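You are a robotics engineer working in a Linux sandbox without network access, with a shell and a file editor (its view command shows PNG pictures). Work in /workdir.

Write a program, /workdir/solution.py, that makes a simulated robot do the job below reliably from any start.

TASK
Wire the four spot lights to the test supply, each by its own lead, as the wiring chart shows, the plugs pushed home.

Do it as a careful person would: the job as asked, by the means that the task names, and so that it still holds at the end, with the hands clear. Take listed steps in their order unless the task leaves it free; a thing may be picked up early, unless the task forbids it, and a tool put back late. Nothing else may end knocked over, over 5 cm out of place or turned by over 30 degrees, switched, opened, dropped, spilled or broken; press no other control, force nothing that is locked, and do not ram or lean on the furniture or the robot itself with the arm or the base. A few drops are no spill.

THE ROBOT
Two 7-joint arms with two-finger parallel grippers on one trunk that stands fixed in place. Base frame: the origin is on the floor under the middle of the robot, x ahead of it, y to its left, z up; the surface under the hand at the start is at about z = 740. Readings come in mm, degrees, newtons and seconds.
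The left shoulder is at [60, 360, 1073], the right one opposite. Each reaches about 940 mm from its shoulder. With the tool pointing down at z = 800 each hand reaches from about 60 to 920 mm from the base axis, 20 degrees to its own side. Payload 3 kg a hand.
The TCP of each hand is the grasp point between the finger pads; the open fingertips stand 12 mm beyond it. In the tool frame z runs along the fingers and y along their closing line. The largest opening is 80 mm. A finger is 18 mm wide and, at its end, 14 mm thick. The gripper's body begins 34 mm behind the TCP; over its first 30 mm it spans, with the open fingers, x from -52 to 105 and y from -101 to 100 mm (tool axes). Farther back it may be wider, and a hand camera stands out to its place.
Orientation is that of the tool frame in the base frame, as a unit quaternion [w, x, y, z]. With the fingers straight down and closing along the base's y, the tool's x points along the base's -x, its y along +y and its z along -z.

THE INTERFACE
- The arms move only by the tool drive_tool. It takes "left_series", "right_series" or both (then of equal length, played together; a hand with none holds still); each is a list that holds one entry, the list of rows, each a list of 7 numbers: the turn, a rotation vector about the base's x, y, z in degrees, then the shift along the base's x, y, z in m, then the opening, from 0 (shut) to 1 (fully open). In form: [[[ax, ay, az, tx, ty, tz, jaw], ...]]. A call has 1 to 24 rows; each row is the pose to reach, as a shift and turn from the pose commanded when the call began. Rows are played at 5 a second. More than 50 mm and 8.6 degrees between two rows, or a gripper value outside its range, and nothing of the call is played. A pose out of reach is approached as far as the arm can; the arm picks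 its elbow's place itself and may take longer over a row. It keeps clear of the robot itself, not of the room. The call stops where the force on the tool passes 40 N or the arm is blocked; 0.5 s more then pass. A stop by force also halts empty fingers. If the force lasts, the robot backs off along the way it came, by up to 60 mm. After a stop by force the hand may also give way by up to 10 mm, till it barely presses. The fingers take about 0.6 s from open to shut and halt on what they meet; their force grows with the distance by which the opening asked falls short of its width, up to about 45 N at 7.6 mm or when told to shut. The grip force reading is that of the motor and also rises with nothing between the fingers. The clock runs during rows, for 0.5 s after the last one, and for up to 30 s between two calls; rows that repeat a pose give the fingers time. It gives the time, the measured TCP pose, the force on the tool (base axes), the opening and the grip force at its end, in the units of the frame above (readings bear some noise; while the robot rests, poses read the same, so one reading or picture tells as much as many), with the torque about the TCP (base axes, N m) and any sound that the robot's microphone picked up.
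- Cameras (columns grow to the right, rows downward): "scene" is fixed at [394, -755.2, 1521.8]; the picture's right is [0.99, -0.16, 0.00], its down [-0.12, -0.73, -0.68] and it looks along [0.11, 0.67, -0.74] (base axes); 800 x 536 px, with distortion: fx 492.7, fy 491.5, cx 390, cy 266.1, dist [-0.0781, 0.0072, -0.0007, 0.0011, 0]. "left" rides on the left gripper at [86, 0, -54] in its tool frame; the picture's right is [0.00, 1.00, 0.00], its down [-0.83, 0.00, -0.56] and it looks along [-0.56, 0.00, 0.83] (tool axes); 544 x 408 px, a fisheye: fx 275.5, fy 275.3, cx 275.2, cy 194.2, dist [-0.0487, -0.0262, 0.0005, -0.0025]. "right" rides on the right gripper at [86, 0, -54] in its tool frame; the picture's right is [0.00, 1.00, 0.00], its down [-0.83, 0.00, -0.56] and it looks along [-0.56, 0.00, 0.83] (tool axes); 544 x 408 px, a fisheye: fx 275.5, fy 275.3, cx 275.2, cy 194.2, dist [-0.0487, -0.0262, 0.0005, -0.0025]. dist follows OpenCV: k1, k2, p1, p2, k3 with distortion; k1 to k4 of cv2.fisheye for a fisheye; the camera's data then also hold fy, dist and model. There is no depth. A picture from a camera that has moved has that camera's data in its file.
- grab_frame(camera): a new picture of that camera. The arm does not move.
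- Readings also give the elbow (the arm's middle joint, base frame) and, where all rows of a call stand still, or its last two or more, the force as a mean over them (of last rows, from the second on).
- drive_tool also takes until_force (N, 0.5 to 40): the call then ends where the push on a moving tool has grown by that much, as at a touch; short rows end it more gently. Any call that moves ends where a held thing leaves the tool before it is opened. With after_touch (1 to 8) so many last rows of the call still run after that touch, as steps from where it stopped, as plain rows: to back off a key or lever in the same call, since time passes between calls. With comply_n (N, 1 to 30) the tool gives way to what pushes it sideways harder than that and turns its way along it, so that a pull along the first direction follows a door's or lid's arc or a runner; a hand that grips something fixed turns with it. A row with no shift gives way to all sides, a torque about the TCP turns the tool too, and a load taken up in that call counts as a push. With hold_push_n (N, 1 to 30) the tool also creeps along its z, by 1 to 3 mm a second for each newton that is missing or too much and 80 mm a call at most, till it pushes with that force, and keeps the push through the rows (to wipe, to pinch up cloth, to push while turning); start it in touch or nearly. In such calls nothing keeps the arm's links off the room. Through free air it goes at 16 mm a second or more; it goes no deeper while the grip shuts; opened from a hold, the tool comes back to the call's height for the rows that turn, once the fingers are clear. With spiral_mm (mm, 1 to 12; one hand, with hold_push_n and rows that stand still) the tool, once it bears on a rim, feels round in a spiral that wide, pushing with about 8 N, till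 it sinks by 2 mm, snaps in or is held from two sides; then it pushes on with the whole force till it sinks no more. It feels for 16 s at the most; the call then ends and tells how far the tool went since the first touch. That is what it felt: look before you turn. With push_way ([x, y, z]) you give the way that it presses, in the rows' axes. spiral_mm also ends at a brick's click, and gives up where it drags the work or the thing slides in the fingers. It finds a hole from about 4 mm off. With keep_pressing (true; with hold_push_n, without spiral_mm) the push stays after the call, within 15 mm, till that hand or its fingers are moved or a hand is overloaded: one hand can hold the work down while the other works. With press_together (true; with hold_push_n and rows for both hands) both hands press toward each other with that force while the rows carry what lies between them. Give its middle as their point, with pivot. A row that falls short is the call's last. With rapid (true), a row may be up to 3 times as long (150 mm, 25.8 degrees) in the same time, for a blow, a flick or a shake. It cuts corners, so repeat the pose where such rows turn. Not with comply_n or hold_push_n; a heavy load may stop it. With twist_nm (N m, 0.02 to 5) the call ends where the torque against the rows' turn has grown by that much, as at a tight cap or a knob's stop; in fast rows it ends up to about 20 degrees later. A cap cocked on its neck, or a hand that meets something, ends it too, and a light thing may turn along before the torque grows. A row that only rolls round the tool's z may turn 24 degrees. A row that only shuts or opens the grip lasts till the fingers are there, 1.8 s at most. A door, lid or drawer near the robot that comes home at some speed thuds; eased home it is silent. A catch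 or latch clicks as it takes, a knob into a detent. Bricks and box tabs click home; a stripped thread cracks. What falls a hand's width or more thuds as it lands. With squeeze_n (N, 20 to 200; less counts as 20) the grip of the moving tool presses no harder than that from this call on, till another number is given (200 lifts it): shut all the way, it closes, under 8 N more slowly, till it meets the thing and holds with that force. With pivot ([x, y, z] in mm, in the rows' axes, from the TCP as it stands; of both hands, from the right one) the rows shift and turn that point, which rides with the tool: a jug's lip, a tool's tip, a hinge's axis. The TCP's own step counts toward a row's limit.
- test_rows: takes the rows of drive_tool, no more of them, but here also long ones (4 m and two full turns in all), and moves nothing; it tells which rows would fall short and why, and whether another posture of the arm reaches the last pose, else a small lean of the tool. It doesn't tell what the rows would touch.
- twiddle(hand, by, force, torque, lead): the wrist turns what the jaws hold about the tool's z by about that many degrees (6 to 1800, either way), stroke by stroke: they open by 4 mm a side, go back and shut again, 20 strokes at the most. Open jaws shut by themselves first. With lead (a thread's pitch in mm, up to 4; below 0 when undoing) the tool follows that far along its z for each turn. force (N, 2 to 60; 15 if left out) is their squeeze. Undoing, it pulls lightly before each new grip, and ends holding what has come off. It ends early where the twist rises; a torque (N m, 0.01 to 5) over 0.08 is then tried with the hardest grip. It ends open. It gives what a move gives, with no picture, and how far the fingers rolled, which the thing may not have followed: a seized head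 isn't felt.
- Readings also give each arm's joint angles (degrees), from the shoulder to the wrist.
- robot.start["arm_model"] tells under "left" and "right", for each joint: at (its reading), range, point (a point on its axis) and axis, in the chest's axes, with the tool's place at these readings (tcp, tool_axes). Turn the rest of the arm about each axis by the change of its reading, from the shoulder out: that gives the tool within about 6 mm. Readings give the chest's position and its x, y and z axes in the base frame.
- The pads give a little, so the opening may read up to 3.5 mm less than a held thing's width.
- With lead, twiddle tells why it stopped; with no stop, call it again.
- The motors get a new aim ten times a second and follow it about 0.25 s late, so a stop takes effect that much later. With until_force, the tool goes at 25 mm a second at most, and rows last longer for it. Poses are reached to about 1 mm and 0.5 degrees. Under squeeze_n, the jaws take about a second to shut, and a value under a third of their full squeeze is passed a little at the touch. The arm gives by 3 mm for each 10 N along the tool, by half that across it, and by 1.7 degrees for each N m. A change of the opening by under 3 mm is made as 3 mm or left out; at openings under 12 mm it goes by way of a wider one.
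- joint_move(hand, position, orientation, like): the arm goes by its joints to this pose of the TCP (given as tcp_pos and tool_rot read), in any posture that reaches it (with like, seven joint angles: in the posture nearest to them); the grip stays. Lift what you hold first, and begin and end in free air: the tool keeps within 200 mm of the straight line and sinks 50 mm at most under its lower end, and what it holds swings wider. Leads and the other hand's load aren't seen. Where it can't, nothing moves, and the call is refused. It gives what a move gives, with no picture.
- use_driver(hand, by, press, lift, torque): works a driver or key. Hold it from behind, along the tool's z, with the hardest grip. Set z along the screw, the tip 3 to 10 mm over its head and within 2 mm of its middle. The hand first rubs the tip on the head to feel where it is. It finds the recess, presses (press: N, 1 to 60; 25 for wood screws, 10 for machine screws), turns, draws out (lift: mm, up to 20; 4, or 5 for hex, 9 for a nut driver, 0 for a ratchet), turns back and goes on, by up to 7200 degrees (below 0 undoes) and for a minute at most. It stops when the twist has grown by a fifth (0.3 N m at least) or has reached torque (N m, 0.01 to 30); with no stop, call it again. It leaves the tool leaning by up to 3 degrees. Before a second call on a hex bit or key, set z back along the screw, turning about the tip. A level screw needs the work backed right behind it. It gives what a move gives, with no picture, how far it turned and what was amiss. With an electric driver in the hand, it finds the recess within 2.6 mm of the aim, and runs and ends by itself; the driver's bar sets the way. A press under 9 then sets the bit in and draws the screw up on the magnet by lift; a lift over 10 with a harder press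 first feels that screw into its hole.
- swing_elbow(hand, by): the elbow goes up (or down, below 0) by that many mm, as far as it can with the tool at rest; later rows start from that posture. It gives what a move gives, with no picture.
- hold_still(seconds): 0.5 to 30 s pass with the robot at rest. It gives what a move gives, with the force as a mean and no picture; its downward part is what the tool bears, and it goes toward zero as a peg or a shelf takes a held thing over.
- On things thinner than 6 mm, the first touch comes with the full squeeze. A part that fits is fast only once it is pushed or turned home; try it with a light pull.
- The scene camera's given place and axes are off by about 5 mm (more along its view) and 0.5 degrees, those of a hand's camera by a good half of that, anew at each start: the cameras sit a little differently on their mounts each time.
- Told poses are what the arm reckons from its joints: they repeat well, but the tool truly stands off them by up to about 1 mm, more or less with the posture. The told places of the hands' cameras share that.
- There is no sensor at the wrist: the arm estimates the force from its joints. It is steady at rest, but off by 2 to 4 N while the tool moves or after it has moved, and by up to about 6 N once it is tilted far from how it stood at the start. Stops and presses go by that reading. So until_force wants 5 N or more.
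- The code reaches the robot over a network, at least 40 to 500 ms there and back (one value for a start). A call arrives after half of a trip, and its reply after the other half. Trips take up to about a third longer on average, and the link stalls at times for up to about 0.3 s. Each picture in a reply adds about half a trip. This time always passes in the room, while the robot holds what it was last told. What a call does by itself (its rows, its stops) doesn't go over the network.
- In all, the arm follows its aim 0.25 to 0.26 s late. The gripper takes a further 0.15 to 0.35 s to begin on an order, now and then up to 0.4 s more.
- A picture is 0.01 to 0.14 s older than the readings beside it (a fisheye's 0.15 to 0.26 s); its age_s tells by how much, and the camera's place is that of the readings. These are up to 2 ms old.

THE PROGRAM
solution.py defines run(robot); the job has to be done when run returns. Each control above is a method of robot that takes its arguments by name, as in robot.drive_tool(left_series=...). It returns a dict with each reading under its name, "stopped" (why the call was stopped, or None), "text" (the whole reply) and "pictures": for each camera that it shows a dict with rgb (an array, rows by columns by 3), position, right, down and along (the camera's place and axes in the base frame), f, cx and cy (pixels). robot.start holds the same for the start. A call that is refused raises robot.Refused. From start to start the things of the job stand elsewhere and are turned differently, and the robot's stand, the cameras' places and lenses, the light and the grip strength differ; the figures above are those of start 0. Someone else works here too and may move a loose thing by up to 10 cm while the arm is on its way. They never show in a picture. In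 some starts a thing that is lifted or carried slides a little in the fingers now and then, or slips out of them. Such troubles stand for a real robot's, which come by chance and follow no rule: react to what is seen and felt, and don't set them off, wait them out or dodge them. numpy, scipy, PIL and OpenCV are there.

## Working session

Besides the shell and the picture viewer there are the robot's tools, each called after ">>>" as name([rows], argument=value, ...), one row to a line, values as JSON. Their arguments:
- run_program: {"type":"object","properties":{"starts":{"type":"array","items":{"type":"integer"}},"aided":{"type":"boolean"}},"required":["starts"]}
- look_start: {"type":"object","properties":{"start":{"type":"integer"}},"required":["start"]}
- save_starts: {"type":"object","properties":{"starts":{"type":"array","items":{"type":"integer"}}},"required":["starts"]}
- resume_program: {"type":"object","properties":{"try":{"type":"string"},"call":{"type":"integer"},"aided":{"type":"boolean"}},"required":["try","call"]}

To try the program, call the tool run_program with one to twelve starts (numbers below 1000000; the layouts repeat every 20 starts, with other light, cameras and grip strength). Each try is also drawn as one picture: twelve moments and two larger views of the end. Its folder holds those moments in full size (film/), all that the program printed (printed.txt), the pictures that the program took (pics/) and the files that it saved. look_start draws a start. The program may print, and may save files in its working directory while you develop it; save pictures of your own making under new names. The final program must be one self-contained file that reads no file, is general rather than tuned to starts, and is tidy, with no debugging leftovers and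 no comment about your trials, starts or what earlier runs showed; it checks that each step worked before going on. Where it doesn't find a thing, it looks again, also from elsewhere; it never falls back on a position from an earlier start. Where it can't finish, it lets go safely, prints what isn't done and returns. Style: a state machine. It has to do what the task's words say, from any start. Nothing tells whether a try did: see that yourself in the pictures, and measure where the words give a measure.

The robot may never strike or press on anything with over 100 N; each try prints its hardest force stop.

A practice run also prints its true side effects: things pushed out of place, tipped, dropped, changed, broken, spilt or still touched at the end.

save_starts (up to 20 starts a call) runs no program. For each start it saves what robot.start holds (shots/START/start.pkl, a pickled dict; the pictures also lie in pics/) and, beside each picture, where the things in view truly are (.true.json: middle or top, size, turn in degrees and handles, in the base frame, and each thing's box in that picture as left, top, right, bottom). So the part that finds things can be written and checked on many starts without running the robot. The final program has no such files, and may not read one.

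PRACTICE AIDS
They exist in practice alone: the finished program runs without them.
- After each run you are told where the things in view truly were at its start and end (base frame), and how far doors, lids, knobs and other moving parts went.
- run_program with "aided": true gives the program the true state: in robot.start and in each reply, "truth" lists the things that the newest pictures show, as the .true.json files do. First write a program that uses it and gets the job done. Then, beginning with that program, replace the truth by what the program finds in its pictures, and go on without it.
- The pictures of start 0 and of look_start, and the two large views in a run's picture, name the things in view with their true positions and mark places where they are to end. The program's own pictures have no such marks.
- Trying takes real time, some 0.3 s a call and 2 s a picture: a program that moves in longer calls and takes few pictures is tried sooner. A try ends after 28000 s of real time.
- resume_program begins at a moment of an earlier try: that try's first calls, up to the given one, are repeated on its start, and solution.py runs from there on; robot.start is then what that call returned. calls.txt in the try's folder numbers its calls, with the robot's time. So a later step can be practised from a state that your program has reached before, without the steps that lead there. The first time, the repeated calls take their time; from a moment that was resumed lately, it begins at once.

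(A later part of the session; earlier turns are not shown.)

View /workdir/v/a.png

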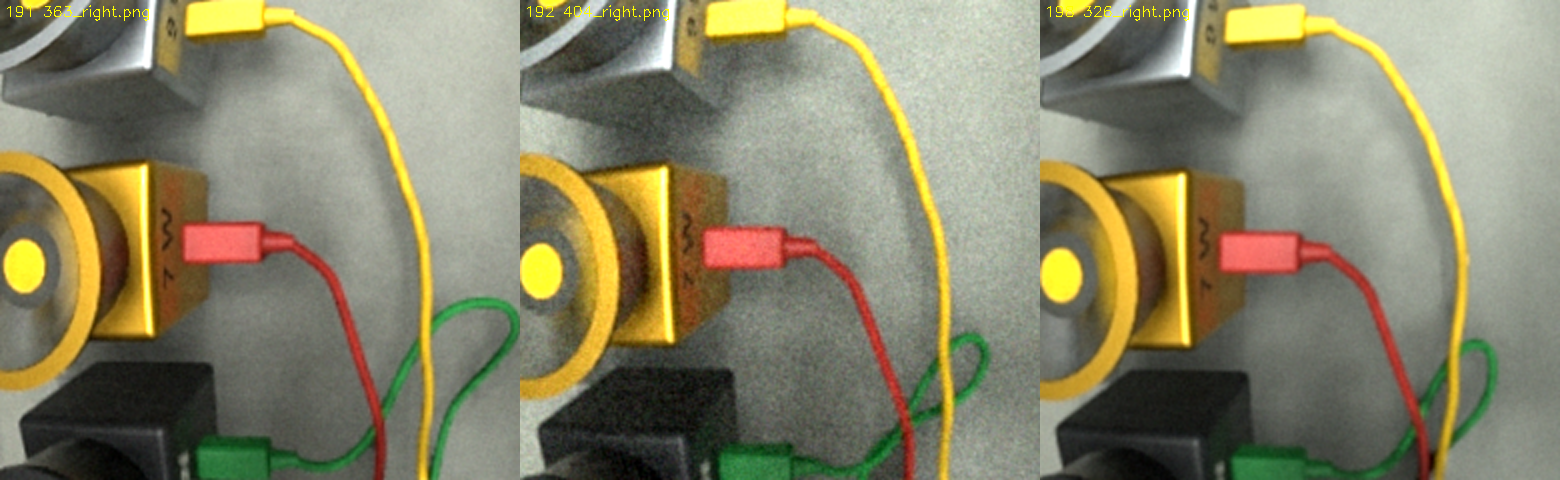

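```bash
cd /workdir; cmp solution.py final_a.py
```

```text
(no output)
```

>>> run_program(starts=[204,211,212,205,224,231,232,217,244,252])

```text
start 204: the program ran to its end; ended at 698 s after 355 calls; force stops 0; side effects: none; picture: runs/031_start204/film.png
truly, at the start (base frame, mm): red lead middle [444.0, -206.0, 743.0]; red plug middle [417.0, 34.0, 747.0], turned 16.0 degrees; red plug middle [471.0, -445.0, 747.0], turned 16.0 degrees; blue lead middle [535.0, -85.0, 744.0]; blue plug middle [540.0, 140.0, 747.0], turned 0.0 degrees; blue plug middle [530.0, -309.0, 747.0], turned -87.0 degrees; yellow lead middle [389.0, -71.0, 743.0]; yellow plug middle [386.0, 170.0, 747.0], turned 8.0 degrees; yellow plug middle [391.0, -312.0, 747.0], turned 10.0 degrees; green lead middle [523.0, -217.0, 744.0]; green plug middle [528.0, 5.0, 747.0], turned -87.0 degrees; green plug middle [526.0, -442.0, 747.0], turned 8.0 degrees; red stick lamp middle [480.0, 361.0, 803.0], turned -130.0 degrees; green stick lamp middle [544.0, 361.0, 803.0], turned -170.0 degrees; green stick lamp middle [416.0, 361.0, 803.0], turned 30.0 degrees; red stick lamp middle [480.0, 425.0, 803.0], turned -90.0 degrees
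truly, at the end (base frame, mm): red lead middle [509.0, -56.0, 775.0]; red plug middle [560.0, 158.0, 780.0], turned -75.0 degrees; red plug middle [561.0, -279.0, 780.0], turned 89.0 degrees; blue lead middle [460.0, -14.0, 756.0]; blue plug middle [561.0, 110.0, 780.0], turned 52.0 degrees; blue plug middle [561.0, -115.0, 780.0], turned 168.0 degrees; yellow lead middle [502.0, -146.0, 773.0]; yellow plug middle [561.0, 59.0, 780.0], turned 90.0 degrees; yellow plug middle [561.0, -361.0, 780.0], turned 27.0 degrees; green lead middle [479.0, -117.0, 757.0]; green plug middle [561.0, 10.0, 780.0], turned 1.0 degrees; green plug middle [561.0, -197.0, 780.0], turned 146.0 degrees; red stick lamp middle [416.0, 425.0, 803.0], turned 150.0 degrees; green stick lamp middle [416.0, 361.0, 803.0], turned 30.0 degrees; green stick lamp middle [416.0, 489.0, 803.0], turned -50.0 degrees; red stick lamp middle [480.0, 425.0, 803.0], turned -90.0 degrees
All four lamps are wired as the chart shows.

start 211: the program ran to its end; ended at 661 s after 351 calls; force stops 0; side effects: none; picture: runs/031_start211/film.png
truly, at the start (base frame, mm): red lead middle [390.0, -157.0, 743.0]; red plug middle [360.0, 81.0, 747.0], turned -82.0 degrees; red plug middle [418.0, -396.0, 747.0], turned 19.0 degrees; blue lead middle [520.0, -117.0, 744.0]; blue plug middle [545.0, 110.0, 747.0], turned 12.0 degrees; blue plug middle [499.0, -344.0, 747.0], turned 178.0 degrees; yellow lead middle [339.0, -81.0, 743.0]; yellow plug middle [378.0, 157.0, 747.0], turned 17.0 degrees; yellow plug middle [300.0, -319.0, 747.0], turned -99.0 degrees; green lead middle [513.0, -60.0, 744.0]; green plug middle [456.0, 160.0, 747.0], turned 5.0 degrees; green plug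 middle [562.0, -282.0, 747.0], turned 20.0 degrees; green stick lamp middle [544.0, 361.0, 803.0], turned -170.0 degrees; red stick lamp middle [480.0, 361.0, 803.0], turned -130.0 degrees; green stick lamp middle [416.0, 361.0, 803.0], turned 30.0 degrees; red stick lamp middle [544.0, 425.0, 803.0], turned -10.0 degrees
truly, at the end (base frame, mm): red lead middle [510.0, -55.0, 774.0]; red plug middle [560.0, 159.0, 780.0], turned -79.0 degrees; red plug middle [561.0, -278.0, 780.0], turned 94.0 degrees; blue lead middle [480.0, -7.0, 762.0]; blue plug middle [561.0, 110.0, 780.0], turned 71.0 degrees; blue plug middle [561.0, -115.0, 780.0], turned 22.0 degrees; yellow lead middle [498.0, -144.0, 772.0]; yellow plug middle [561.0, 60.0, 780.0], turned 26.0 degrees; yellow plug middle [561.0, -361.0, 780.0], turned -161.0 degrees; green lead middle [453.0, -100.0, 755.0]; green plug middle [561.0, 10.0, 780.0], turned -2.0 degrees; green plug middle [561.0, -197.0, 780.0], turned 180.0 degrees; green stick lamp middle [416.0, 489.0, 803.0], turned -50.0 degrees; guard nut middle [355.0, -605.0, 746.0], turned -90.0 degrees; fan motor middle [340.0, -700.0, 797.0], turned -82.0 degrees; bowl guard middle [520.0, -620.0, 759.0], turned -90.0 degrees
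All four lamps are wired as the chart shows.

start 212: the program ran to its end; ended at 747 s after 371 calls; force stops 0; side effects: none; picture: runs/031_start212/film.png
truly, at the start (base frame, mm): red lead middle [408.0, -154.0, 743.0]; red plug middle [389.0, 87.0, 747.0], turned 14.0 degrees; red plug middle [427.0, -393.0, 747.0], turned 14.0 degrees; blue lead middle [545.0, -143.0, 743.0]; blue plug middle [529.0, 85.0, 747.0], turned 22.0 degrees; blue plug middle [562.0, -372.0, 747.0], turned 23.0 degrees; yellow lead middle [341.0, -158.0, 743.0]; yellow plug middle [305.0, 80.0, 747.0], turned 16.0 degrees; yellow plug middle [377.0, -396.0, 747.0], turned 18.0 degrees; green lead middle [489.0, -50.0, 743.0]; green plug middle [473.0, 178.0, 747.0], turned 21.0 degrees; green plug middle [505.0, -278.0, 747.0], turned 18.0 degrees; wiring chart middle [805.0, -28.0, 908.0], turned -86.0 degrees; green stick lamp middle [544.0, 361.0, 803.0], turned -170.0 degrees; red stick lamp middle [480.0, 361.0, 803.0], turned -130.0 degrees; red stick lamp middle [544.0, 425.0, 803.0], turned -10.0 degrees
truly, at the end (base frame, mm): red lead middle [506.0, -56.0, 773.0]; red plug middle [560.0, 159.0, 780.0], turned 88.0 degrees; red plug middle [561.0, -278.0, 780.0], turned -93.0 degrees; blue lead middle [456.0, -9.0, 756.0]; blue plug middle [561.0, 110.0, 780.0], turned 1.0 degrees; blue plug middle [561.0, -115.0, 780.0], turned -6.0 degrees; yellow lead middle [498.0, -146.0, 771.0]; yellow plug middle [561.0, 60.0, 780.0], turned 64.0 degrees; yellow plug middle [561.0, -361.0, 780.0], turned -172.0 degrees; green lead middle [476.0, -100.0, 765.0]; green plug middle [561.0, 10.0, 780.0], turned 99.0 degrees; green plug middle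 [561.0, -197.0, 780.0], turned -176.0 degrees; red stick lamp middle [416.0, 425.0, 803.0], turned 150.0 degrees; green stick lamp middle [416.0, 361.0, 803.0], turned 30.0 degrees; green stick lamp middle [416.0, 489.0, 803.0], turned -50.0 degrees; red stick lamp middle [480.0, 425.0, 803.0], turned -90.0 degrees
All four lamps are wired as the chart shows.

start 205: the program ran to its end; ended at 665 s after 321 calls; force stops 0; side effects: none; picture: runs/031_start205/film.png
truly, at the start (base frame, mm): red lead middle [500.0, -172.0, 743.0]; red plug middle [558.0, 62.0, 747.0], turned -5.0 degrees; red plug middle [443.0, -405.0, 747.0], turned -4.0 degrees; blue lead middle [490.0, -2.0, 743.0]; blue plug middle [500.0, 226.0, 747.0], turned 15.0 degrees; blue plug middle [479.0, -231.0, 747.0], turned 16.0 degrees; yellow lead middle [339.0, -39.0, 743.0]; yellow plug middle [339.0, 202.0, 747.0], turned 36.0 degrees; yellow plug middle [339.0, -280.0, 747.0], turned 12.0 degrees; green lead middle [387.0, 44.0, 743.0]; green plug middle [338.0, 267.0, 747.0], turned 85.0 degrees; green plug middle [411.0, -185.0, 747.0], turned 41.0 degrees; green stick lamp middle [544.0, 411.0, 803.0], turned -170.0 degrees; red stick lamp middle [480.0, 411.0, 803.0], turned -130.0 degrees; red stick lamp middle [544.0, 475.0, 803.0], turned -10.0 degrees; green stick lamp middle [416.0, 411.0, 803.0], turned 30.0 degrees
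truly, at the end (base frame, mm): red lead middle [514.0, -6.0, 767.0]; red plug middle [560.0, 208.0, 780.0], turned -29.0 degrees; red plug middle [560.0, -229.0, 779.0], turned 168.0 degrees; blue lead middle [453.0, 46.0, 756.0]; blue plug middle [561.0, 160.0, 780.0], turned 9.0 degrees; blue plug middle [561.0, -65.0, 779.0], turned -176.0 degrees; yellow lead middle [500.0, -96.0, 770.0]; yellow plug middle [561.0, 110.0, 780.0], turned 2.0 degrees; yellow plug middle [561.0, -311.0, 780.0], turned -115.0 degrees; green lead middle [449.0, -45.0, 756.0]; green plug middle [561.0, 60.0, 780.0], turned -2.0 degrees; green plug middle [560.0, -147.0, 779.0], turned -149.0 degrees; green stick lamp middle [416.0, 411.0, 803.0], turned 30.0 degrees; red stick lamp middle [416.0, 475.0, 803.0], turned 150.0 degrees; red stick lamp middle [480.0, 411.0, 803.0], turned -130.0 degrees; red stick lamp middle [480.0, 475.0, 803.0], turned -90.0 degrees
All four lamps are wired as the chart shows.

start 224: the program ran to its end; ended at 700 s after 377 calls; force stops 0; side effects: none; picture: runs/031_start224/film.png
truly, at the start (base frame, mm): red lead middle [444.0, -206.0, 743.0]; red plug middle [417.0, 34.0, 747.0], turned 16.0 degrees; red plug middle [471.0, -445.0, 747.0], turned 16.0 degrees; blue lead middle [535.0, -85.0, 744.0]; blue plug middle [540.0, 141.0, 747.0], turned 0.0 degrees; blue plug middle [531.0, -309.0, 747.0], turned -87.0 degrees; yellow lead middle [389.0, -71.0, 743.0]; yellow plug middle [386.0, 170.0, 747.0], turned 8.0 degrees; yellow plug middle [391.0, -311.0, 747.0], turned 10.0 degrees; green lead middle [523.0, -217.0, 744.0]; green plug middle [528.0, 6.0, 747.0], turned -87.0 degrees; green plug middle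 [526.0, -441.0, 747.0], turned 8.0 degrees; wiring chart middle [805.0, -52.0, 908.0], turned -97.0 degrees; bowl guard middle [520.0, -620.0, 759.0], turned -90.0 degrees; green stick lamp middle [544.0, 361.0, 803.0], turned -170.0 degrees; red stick lamp middle [480.0, 361.0, 803.0], turned -130.0 degrees
truly, at the end (base frame, mm): red lead middle [510.0, -56.0, 776.0]; red plug middle [560.0, 159.0, 780.0], turned -70.0 degrees; blue lead middle [459.0, -14.0, 756.0]; blue plug middle [560.0, 110.0, 779.0], turned 5.0 degrees; blue plug middle [561.0, -115.0, 780.0], turned 19.0 degrees; yellow lead middle [501.0, -146.0, 773.0]; yellow plug middle [561.0, 59.0, 780.0], turned -91.0 degrees; yellow plug middle [561.0, -360.0, 780.0], turned 116.0 degrees; green lead middle [477.0, -115.0, 757.0]; green plug middle [561.0, 10.0, 780.0], turned 25.0 degrees; green plug middle [561.0, -197.0, 780.0], turned 83.0 degrees; red stick lamp middle [416.0, 425.0, 803.0], turned 150.0 degrees; green stick lamp middle [416.0, 361.0, 803.0], turned 30.0 degrees; green stick lamp middle [416.0, 489.0, 803.0], turned -50.0 degrees; red stick lamp middle [480.0, 425.0, 803.0], turned -90.0 degrees; red stick lamp middle [480.0, 361.0, 803.0], turned -130.0 degrees
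carry: the red plug has slid in the fingers
All four lamps are wired as the chart shows.

start 231: the program ran to its end; ended at 677 s after 357 calls; force stops 0; side effects: none; picture: runs/031_start231/film.png
truly, at the start (base frame, mm): red lead middle [390.0, -157.0, 743.0]; red plug middle [360.0, 82.0, 747.0], turned -82.0 degrees; red plug middle [418.0, -396.0, 747.0], turned 19.0 degrees; blue lead middle [520.0, -117.0, 744.0]; blue plug middle [545.0, 110.0, 747.0], turned 12.0 degrees; blue plug middle [499.0, -344.0, 747.0], turned 178.0 degrees; yellow lead middle [339.0, -81.0, 743.0]; yellow plug middle [378.0, 157.0, 747.0], turned 17.0 degrees; yellow plug middle [300.0, -319.0, 747.0], turned -99.0 degrees; green lead middle [513.0, -60.0, 744.0]; green plug middle [456.0, 160.0, 747.0], turned 5.0 degrees; green plug middle [562.0, -282.0, 747.0], turned 20.0 degrees; green stick lamp middle [544.0, 361.0, 803.0], turned -170.0 degrees; red stick lamp middle [480.0, 361.0, 803.0], turned -130.0 degrees; green stick lamp middle [416.0, 361.0, 803.0], turned 30.0 degrees; wiring chart middle [796.0, -152.0, 908.0], turned -93.0 degrees
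truly, at the end (base frame, mm): red lead middle [510.0, -56.0, 774.0]; red plug middle [560.0, 159.0, 780.0], turned 90.0 degrees; red plug middle [561.0, -278.0, 780.0], turned 95.0 degrees; blue lead middle [480.0, -9.0, 762.0]; blue plug middle [560.0, 110.0, 779.0], turned 15.0 degrees; blue plug middle [561.0, -115.0, 780.0], turned 69.0 degrees; yellow lead middle [497.0, -145.0, 771.0]; yellow plug middle [560.0, 59.0, 780.0], turned 15.0 degrees; yellow plug middle [561.0, -361.0, 780.0], turned 167.0 degrees; green lead middle [453.0, -100.0, 755.0]; green plug middle [561.0, 10.0, 780.0], turned 17.0 degrees; green plug middle [561.0, -197.0, 780.0], turned -147.0 degrees; red stick lamp middle [416.0, 425.0, 803.0], turned 150.0 degrees; green stick lamp middle [416.0, 361.0, 803.0], turned 30.0 degrees; green stick lamp middle [416.0, 489.0, 803.0], turned -50.0 degrees; red stick lamp middle [480.0, 425.0, 803.0], turned -90.0 degrees
All four lamps are wired as the chart shows.

start 232: the program ran to its end; ended at 645 s after 352 calls; force stops 0; side effects: none; picture: runs/031_start232/film.png
truly, at the start (base frame, mm): red lead middle [408.0, -154.0, 743.0]; red plug middle [389.0, 87.0, 747.0], turned 14.0 degrees; red plug middle [427.0, -393.0, 747.0], turned 14.0 degrees; blue lead middle [545.0, -143.0, 743.0]; blue plug middle [529.0, 85.0, 747.0], turned 22.0 degrees; blue plug middle [562.0, -372.0, 747.0], turned 23.0 degrees; yellow lead middle [341.0, -158.0, 743.0]; yellow plug middle [305.0, 80.0, 747.0], turned 16.0 degrees; yellow plug middle [377.0, -396.0, 747.0], turned 18.0 degrees; green lead middle [489.0, -50.0, 743.0]; green plug middle [473.0, 178.0, 747.0], turned 21.0 degrees; green plug middle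 [505.0, -278.0, 747.0], turned 18.0 degrees; wiring chart middle [805.0, -28.0, 908.0], turned -86.0 degrees; green stick lamp middle [544.0, 361.0, 803.0], turned -170.0 degrees; guard nut middle [355.0, -605.0, 746.0], turned -90.0 degrees; bowl guard middle [520.0, -620.0, 759.0], turned -90.0 degrees
truly, at the end (base frame, mm): red lead middle [507.0, -56.0, 773.0]; red plug middle [560.0, 159.0, 780.0], turned -79.0 degrees; red plug middle [561.0, -278.0, 780.0], turned 105.0 degrees; blue lead middle [456.0, -12.0, 755.0]; blue plug middle [561.0, 110.0, 780.0], turned 3.0 degrees; blue plug middle [561.0, -115.0, 780.0], turned -111.0 degrees; yellow lead middle [498.0, -146.0, 769.0]; yellow plug middle [560.0, 59.0, 780.0], turned 86.0 degrees; yellow plug middle [560.0, -360.0, 779.0], turned 131.0 degrees; green lead middle [480.0, -116.0, 765.0]; green plug middle [561.0, 10.0, 780.0], turned 15.0 degrees; green plug middle [561.0, -197.0, 780.0], turned -129.0 degrees; guard nut middle [355.0, -605.0, 746.0], turned -90.0 degrees; fan motor middle [340.0, -700.0, 797.0], turned -82.0 degrees; bowl guard middle [520.0, -620.0, 759.0], turned -90.0 degrees
All four lamps are wired as the chart shows.

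start 217: the program ran to its end; ended at 770 s after 373 calls; force stops 0; side effects: none; picture: runs/031_start217/film.png
truly, at the start (base frame, mm): red lead middle [524.0, -213.0, 743.0]; red plug middle [469.0, 22.0, 747.0], turned 22.0 degrees; red plug middle [578.0, -447.0, 747.0], turned 23.0 degrees; blue lead middle [609.0, -31.0, 743.0]; blue plug middle [586.0, 197.0, 747.0], turned 25.0 degrees; blue plug middle [633.0, -258.0, 747.0], turned 20.0 degrees; yellow lead middle [444.0, -188.0, 743.0]; yellow plug middle [389.0, 46.0, 747.0], turned 21.0 degrees; yellow plug middle [500.0, -423.0, 747.0], turned 22.0 degrees; green lead middle [620.0, -142.0, 743.0]; green plug middle [637.0, 88.0, 747.0], turned 61.0 degrees; green plug middle [657.0, -369.0, 747.0], turned 54.0 degrees; green stick lamp middle [516.0, 361.0, 803.0], turned 30.0 degrees; red stick lamp middle [580.0, 361.0, 803.0], turned -130.0 degrees; green stick lamp middle [644.0, 361.0, 803.0], turned -170.0 degrees; red stick lamp middle [516.0, 425.0, 803.0], turned 150.0 degrees
truly, at the end (base frame, mm): red lead middle [609.0, -56.0, 773.0]; red plug middle [660.0, 159.0, 780.0], turned 36.0 degrees; red plug middle [661.0, -278.0, 780.0], turned -93.0 degrees; blue lead middle [555.0, -8.0, 755.0]; blue plug middle [661.0, 110.0, 780.0], turned 31.0 degrees; blue plug middle [661.0, -115.0, 780.0], turned -180.0 degrees; yellow lead middle [600.0, -146.0, 773.0]; yellow plug middle [661.0, 60.0, 780.0], turned 89.0 degrees; yellow plug middle [661.0, -361.0, 780.0], turned -151.0 degrees; green lead middle [546.0, -96.0, 757.0]; green plug middle [661.0, 10.0, 780.0], turned 139.0 degrees; green plug middle [661.0, -197.0, 779.0], turned -170.0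 degrees; guard nut middle [455.0, -605.0, 746.0], turned -90.0 degrees; fan motor middle [440.0, -700.0, 797.0], turned -82.0 degrees; bowl guard middle [620.0, -620.0, 759.0], turned -90.0 degrees
carry: the red plug has slid in the fingers
All four lamps are wired as the chart shows.

start 244: the program ran to its end; ended at 641 s after 364 calls; force stops 0; side effects: none; picture: runs/031_start244/film.png
truly, at the start (base frame, mm): red lead middle [444.0, -206.0, 743.0]; red plug middle [417.0, 34.0, 747.0], turned 16.0 degrees; red plug middle [471.0, -445.0, 747.0], turned 16.0 degrees; blue lead middle [535.0, -85.0, 744.0]; blue plug middle [540.0, 141.0, 747.0], turned 0.0 degrees; blue plug middle [531.0, -309.0, 747.0], turned -87.0 degrees; yellow lead middle [389.0, -71.0, 743.0]; yellow plug middle [386.0, 170.0, 747.0], turned 8.0 degrees; yellow plug middle [391.0, -311.0, 747.0], turned 10.0 degrees; green lead middle [523.0, -217.0, 744.0]; green plug middle [528.0, 6.0, 747.0], turned -87.0 degrees; green plug middle [526.0, -441.0, 747.0], turned 8.0 degrees; green stick lamp middle [544.0, 361.0, 803.0], turned -170.0 degrees; red stick lamp middle [480.0, 361.0, 803.0], turned -130.0 degrees; red stick lamp middle [544.0, 425.0, 803.0], turned -10.0 degrees; green stick lamp middle [416.0, 361.0, 803.0], turned 30.0 degrees
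truly, at the end (base frame, mm): red lead middle [510.0, -56.0, 775.0]; red plug middle [560.0, 159.0, 780.0], turned -73.0 degrees; red plug middle [561.0, -278.0, 780.0], turned 155.0 degrees; blue lead middle [462.0, -20.0, 756.0]; blue plug middle [561.0, 110.0, 780.0], turned -5.0 degrees; blue plug middle [561.0, -115.0, 780.0], turned 166.0 degrees; yellow lead middle [502.0, -146.0, 773.0]; yellow plug middle [561.0, 60.0, 780.0], turned 99.0 degrees; yellow plug middle [561.0, -361.0, 780.0], turned 175.0 degrees; green lead middle [471.0, -111.0, 756.0]; green plug middle [561.0, 10.0, 780.0], turned 24.0 degrees; green plug middle [561.0, -197.0, 780.0], turned 130.0 degrees; red stick lamp middle [416.0, 425.0, 803.0], turned 150.0 degrees; green stick lamp middle [416.0, 361.0, 803.0], turned 30.0 degrees; red stick lamp middle [480.0, 425.0, 803.0], turned -90.0 degrees; red stick lamp middle [480.0, 361.0, 803.0], turned -130.0 degrees
All four lamps are wired as the chart shows.

start 252: the program ran to its end; ended at 689 s after 368 calls; force stops 0; side effects: none; picture: runs/031_start252/film.png
truly, at the start (base frame, mm): red lead middle [408.0, -154.0, 743.0]; red plug middle [389.0, 87.0, 747.0], turned 14.0 degrees; red plug middle [427.0, -393.0, 747.0], turned 14.0 degrees; blue lead middle [545.0, -143.0, 743.0]; blue plug middle [529.0, 85.0, 747.0], turned 22.0 degrees; blue plug middle [562.0, -372.0, 747.0], turned 23.0 degrees; yellow lead middle [341.0, -158.0, 743.0]; yellow plug middle [305.0, 80.0, 747.0], turned 16.0 degrees; yellow plug middle [377.0, -396.0, 747.0], turned 18.0 degrees; green lead middle [489.0, -50.0, 743.0]; green plug middle [473.0, 178.0, 747.0], turned 21.0 degrees; green plug middle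 [505.0, -278.0, 747.0], turned 18.0 degrees; red stick lamp middle [480.0, 361.0, 803.0], turned -130.0 degrees; green stick lamp middle [544.0, 361.0, 803.0], turned -170.0 degrees; green stick lamp middle [416.0, 361.0, 803.0], turned 30.0 degrees; wiring chart middle [805.0, -28.0, 908.0], turned -86.0 degrees
truly, at the end (base frame, mm): red lead middle [509.0, -54.0, 774.0]; red plug middle [561.0, 160.0, 780.0], turned 82.0 degrees; red plug middle [561.0, -278.0, 780.0], turned 111.0 degrees; blue lead middle [456.0, -11.0, 755.0]; blue plug middle [561.0, 110.0, 780.0], turned 47.0 degrees; blue plug middle [561.0, -115.0, 780.0], turned 155.0 degrees; yellow lead middle [500.0, -146.0, 775.0]; yellow plug middle [561.0, 60.0, 780.0], turned 86.0 degrees; yellow plug middle [561.0, -361.0, 780.0], turned -165.0 degrees; green lead middle [486.0, -127.0, 765.0]; green plug middle [561.0, 10.0, 780.0], turned 94.0 degrees; green plug middle [561.0, -197.0, 780.0], turned -179.0 degrees; red stick lamp middle [416.0, 425.0, 803.0], turned 150.0 degrees; green stick lamp middle [416.0, 361.0, 803.0], turned 30.0 degrees; green stick lamp middle [416.0, 489.0, 803.0], turned -50.0 degrees; red stick lamp middle [480.0, 425.0, 803.0], turned -90.0 degrees
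All four lamps are wired as the chart shows.
```

```bash
cd /workdir && cmp solution.py final_a.py && wc -l solution.py && ls runs/031_start224/pics/*right*.png | tail -4
```

```text
1258 solution.py
runs/031_start224/pics/399_right.png
runs/031_start224/pics/402_right.png
runs/031_start224/pics/405_right.png
runs/031_start224/pics/408_right.png
```

View /workdir/runs/031_start224/pics/405_right.png

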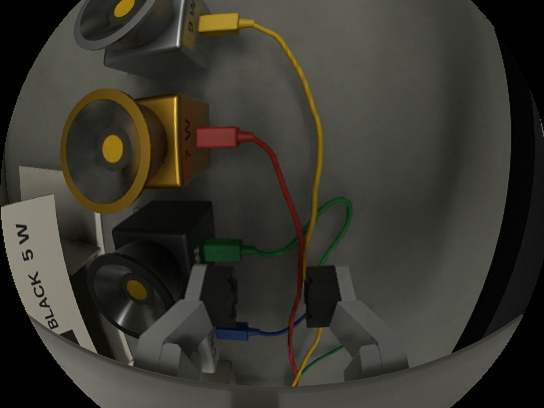

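```bash
cd /workdir && ls runs/031_start224/ && cat runs/031_start224/printed.txt | tail -30
```

```text
calls.txt
film
film.png
pics
printed.txt
solution.py
carry: the red plug has slid in the fingers
All four lamps are wired as the chart shows.
```

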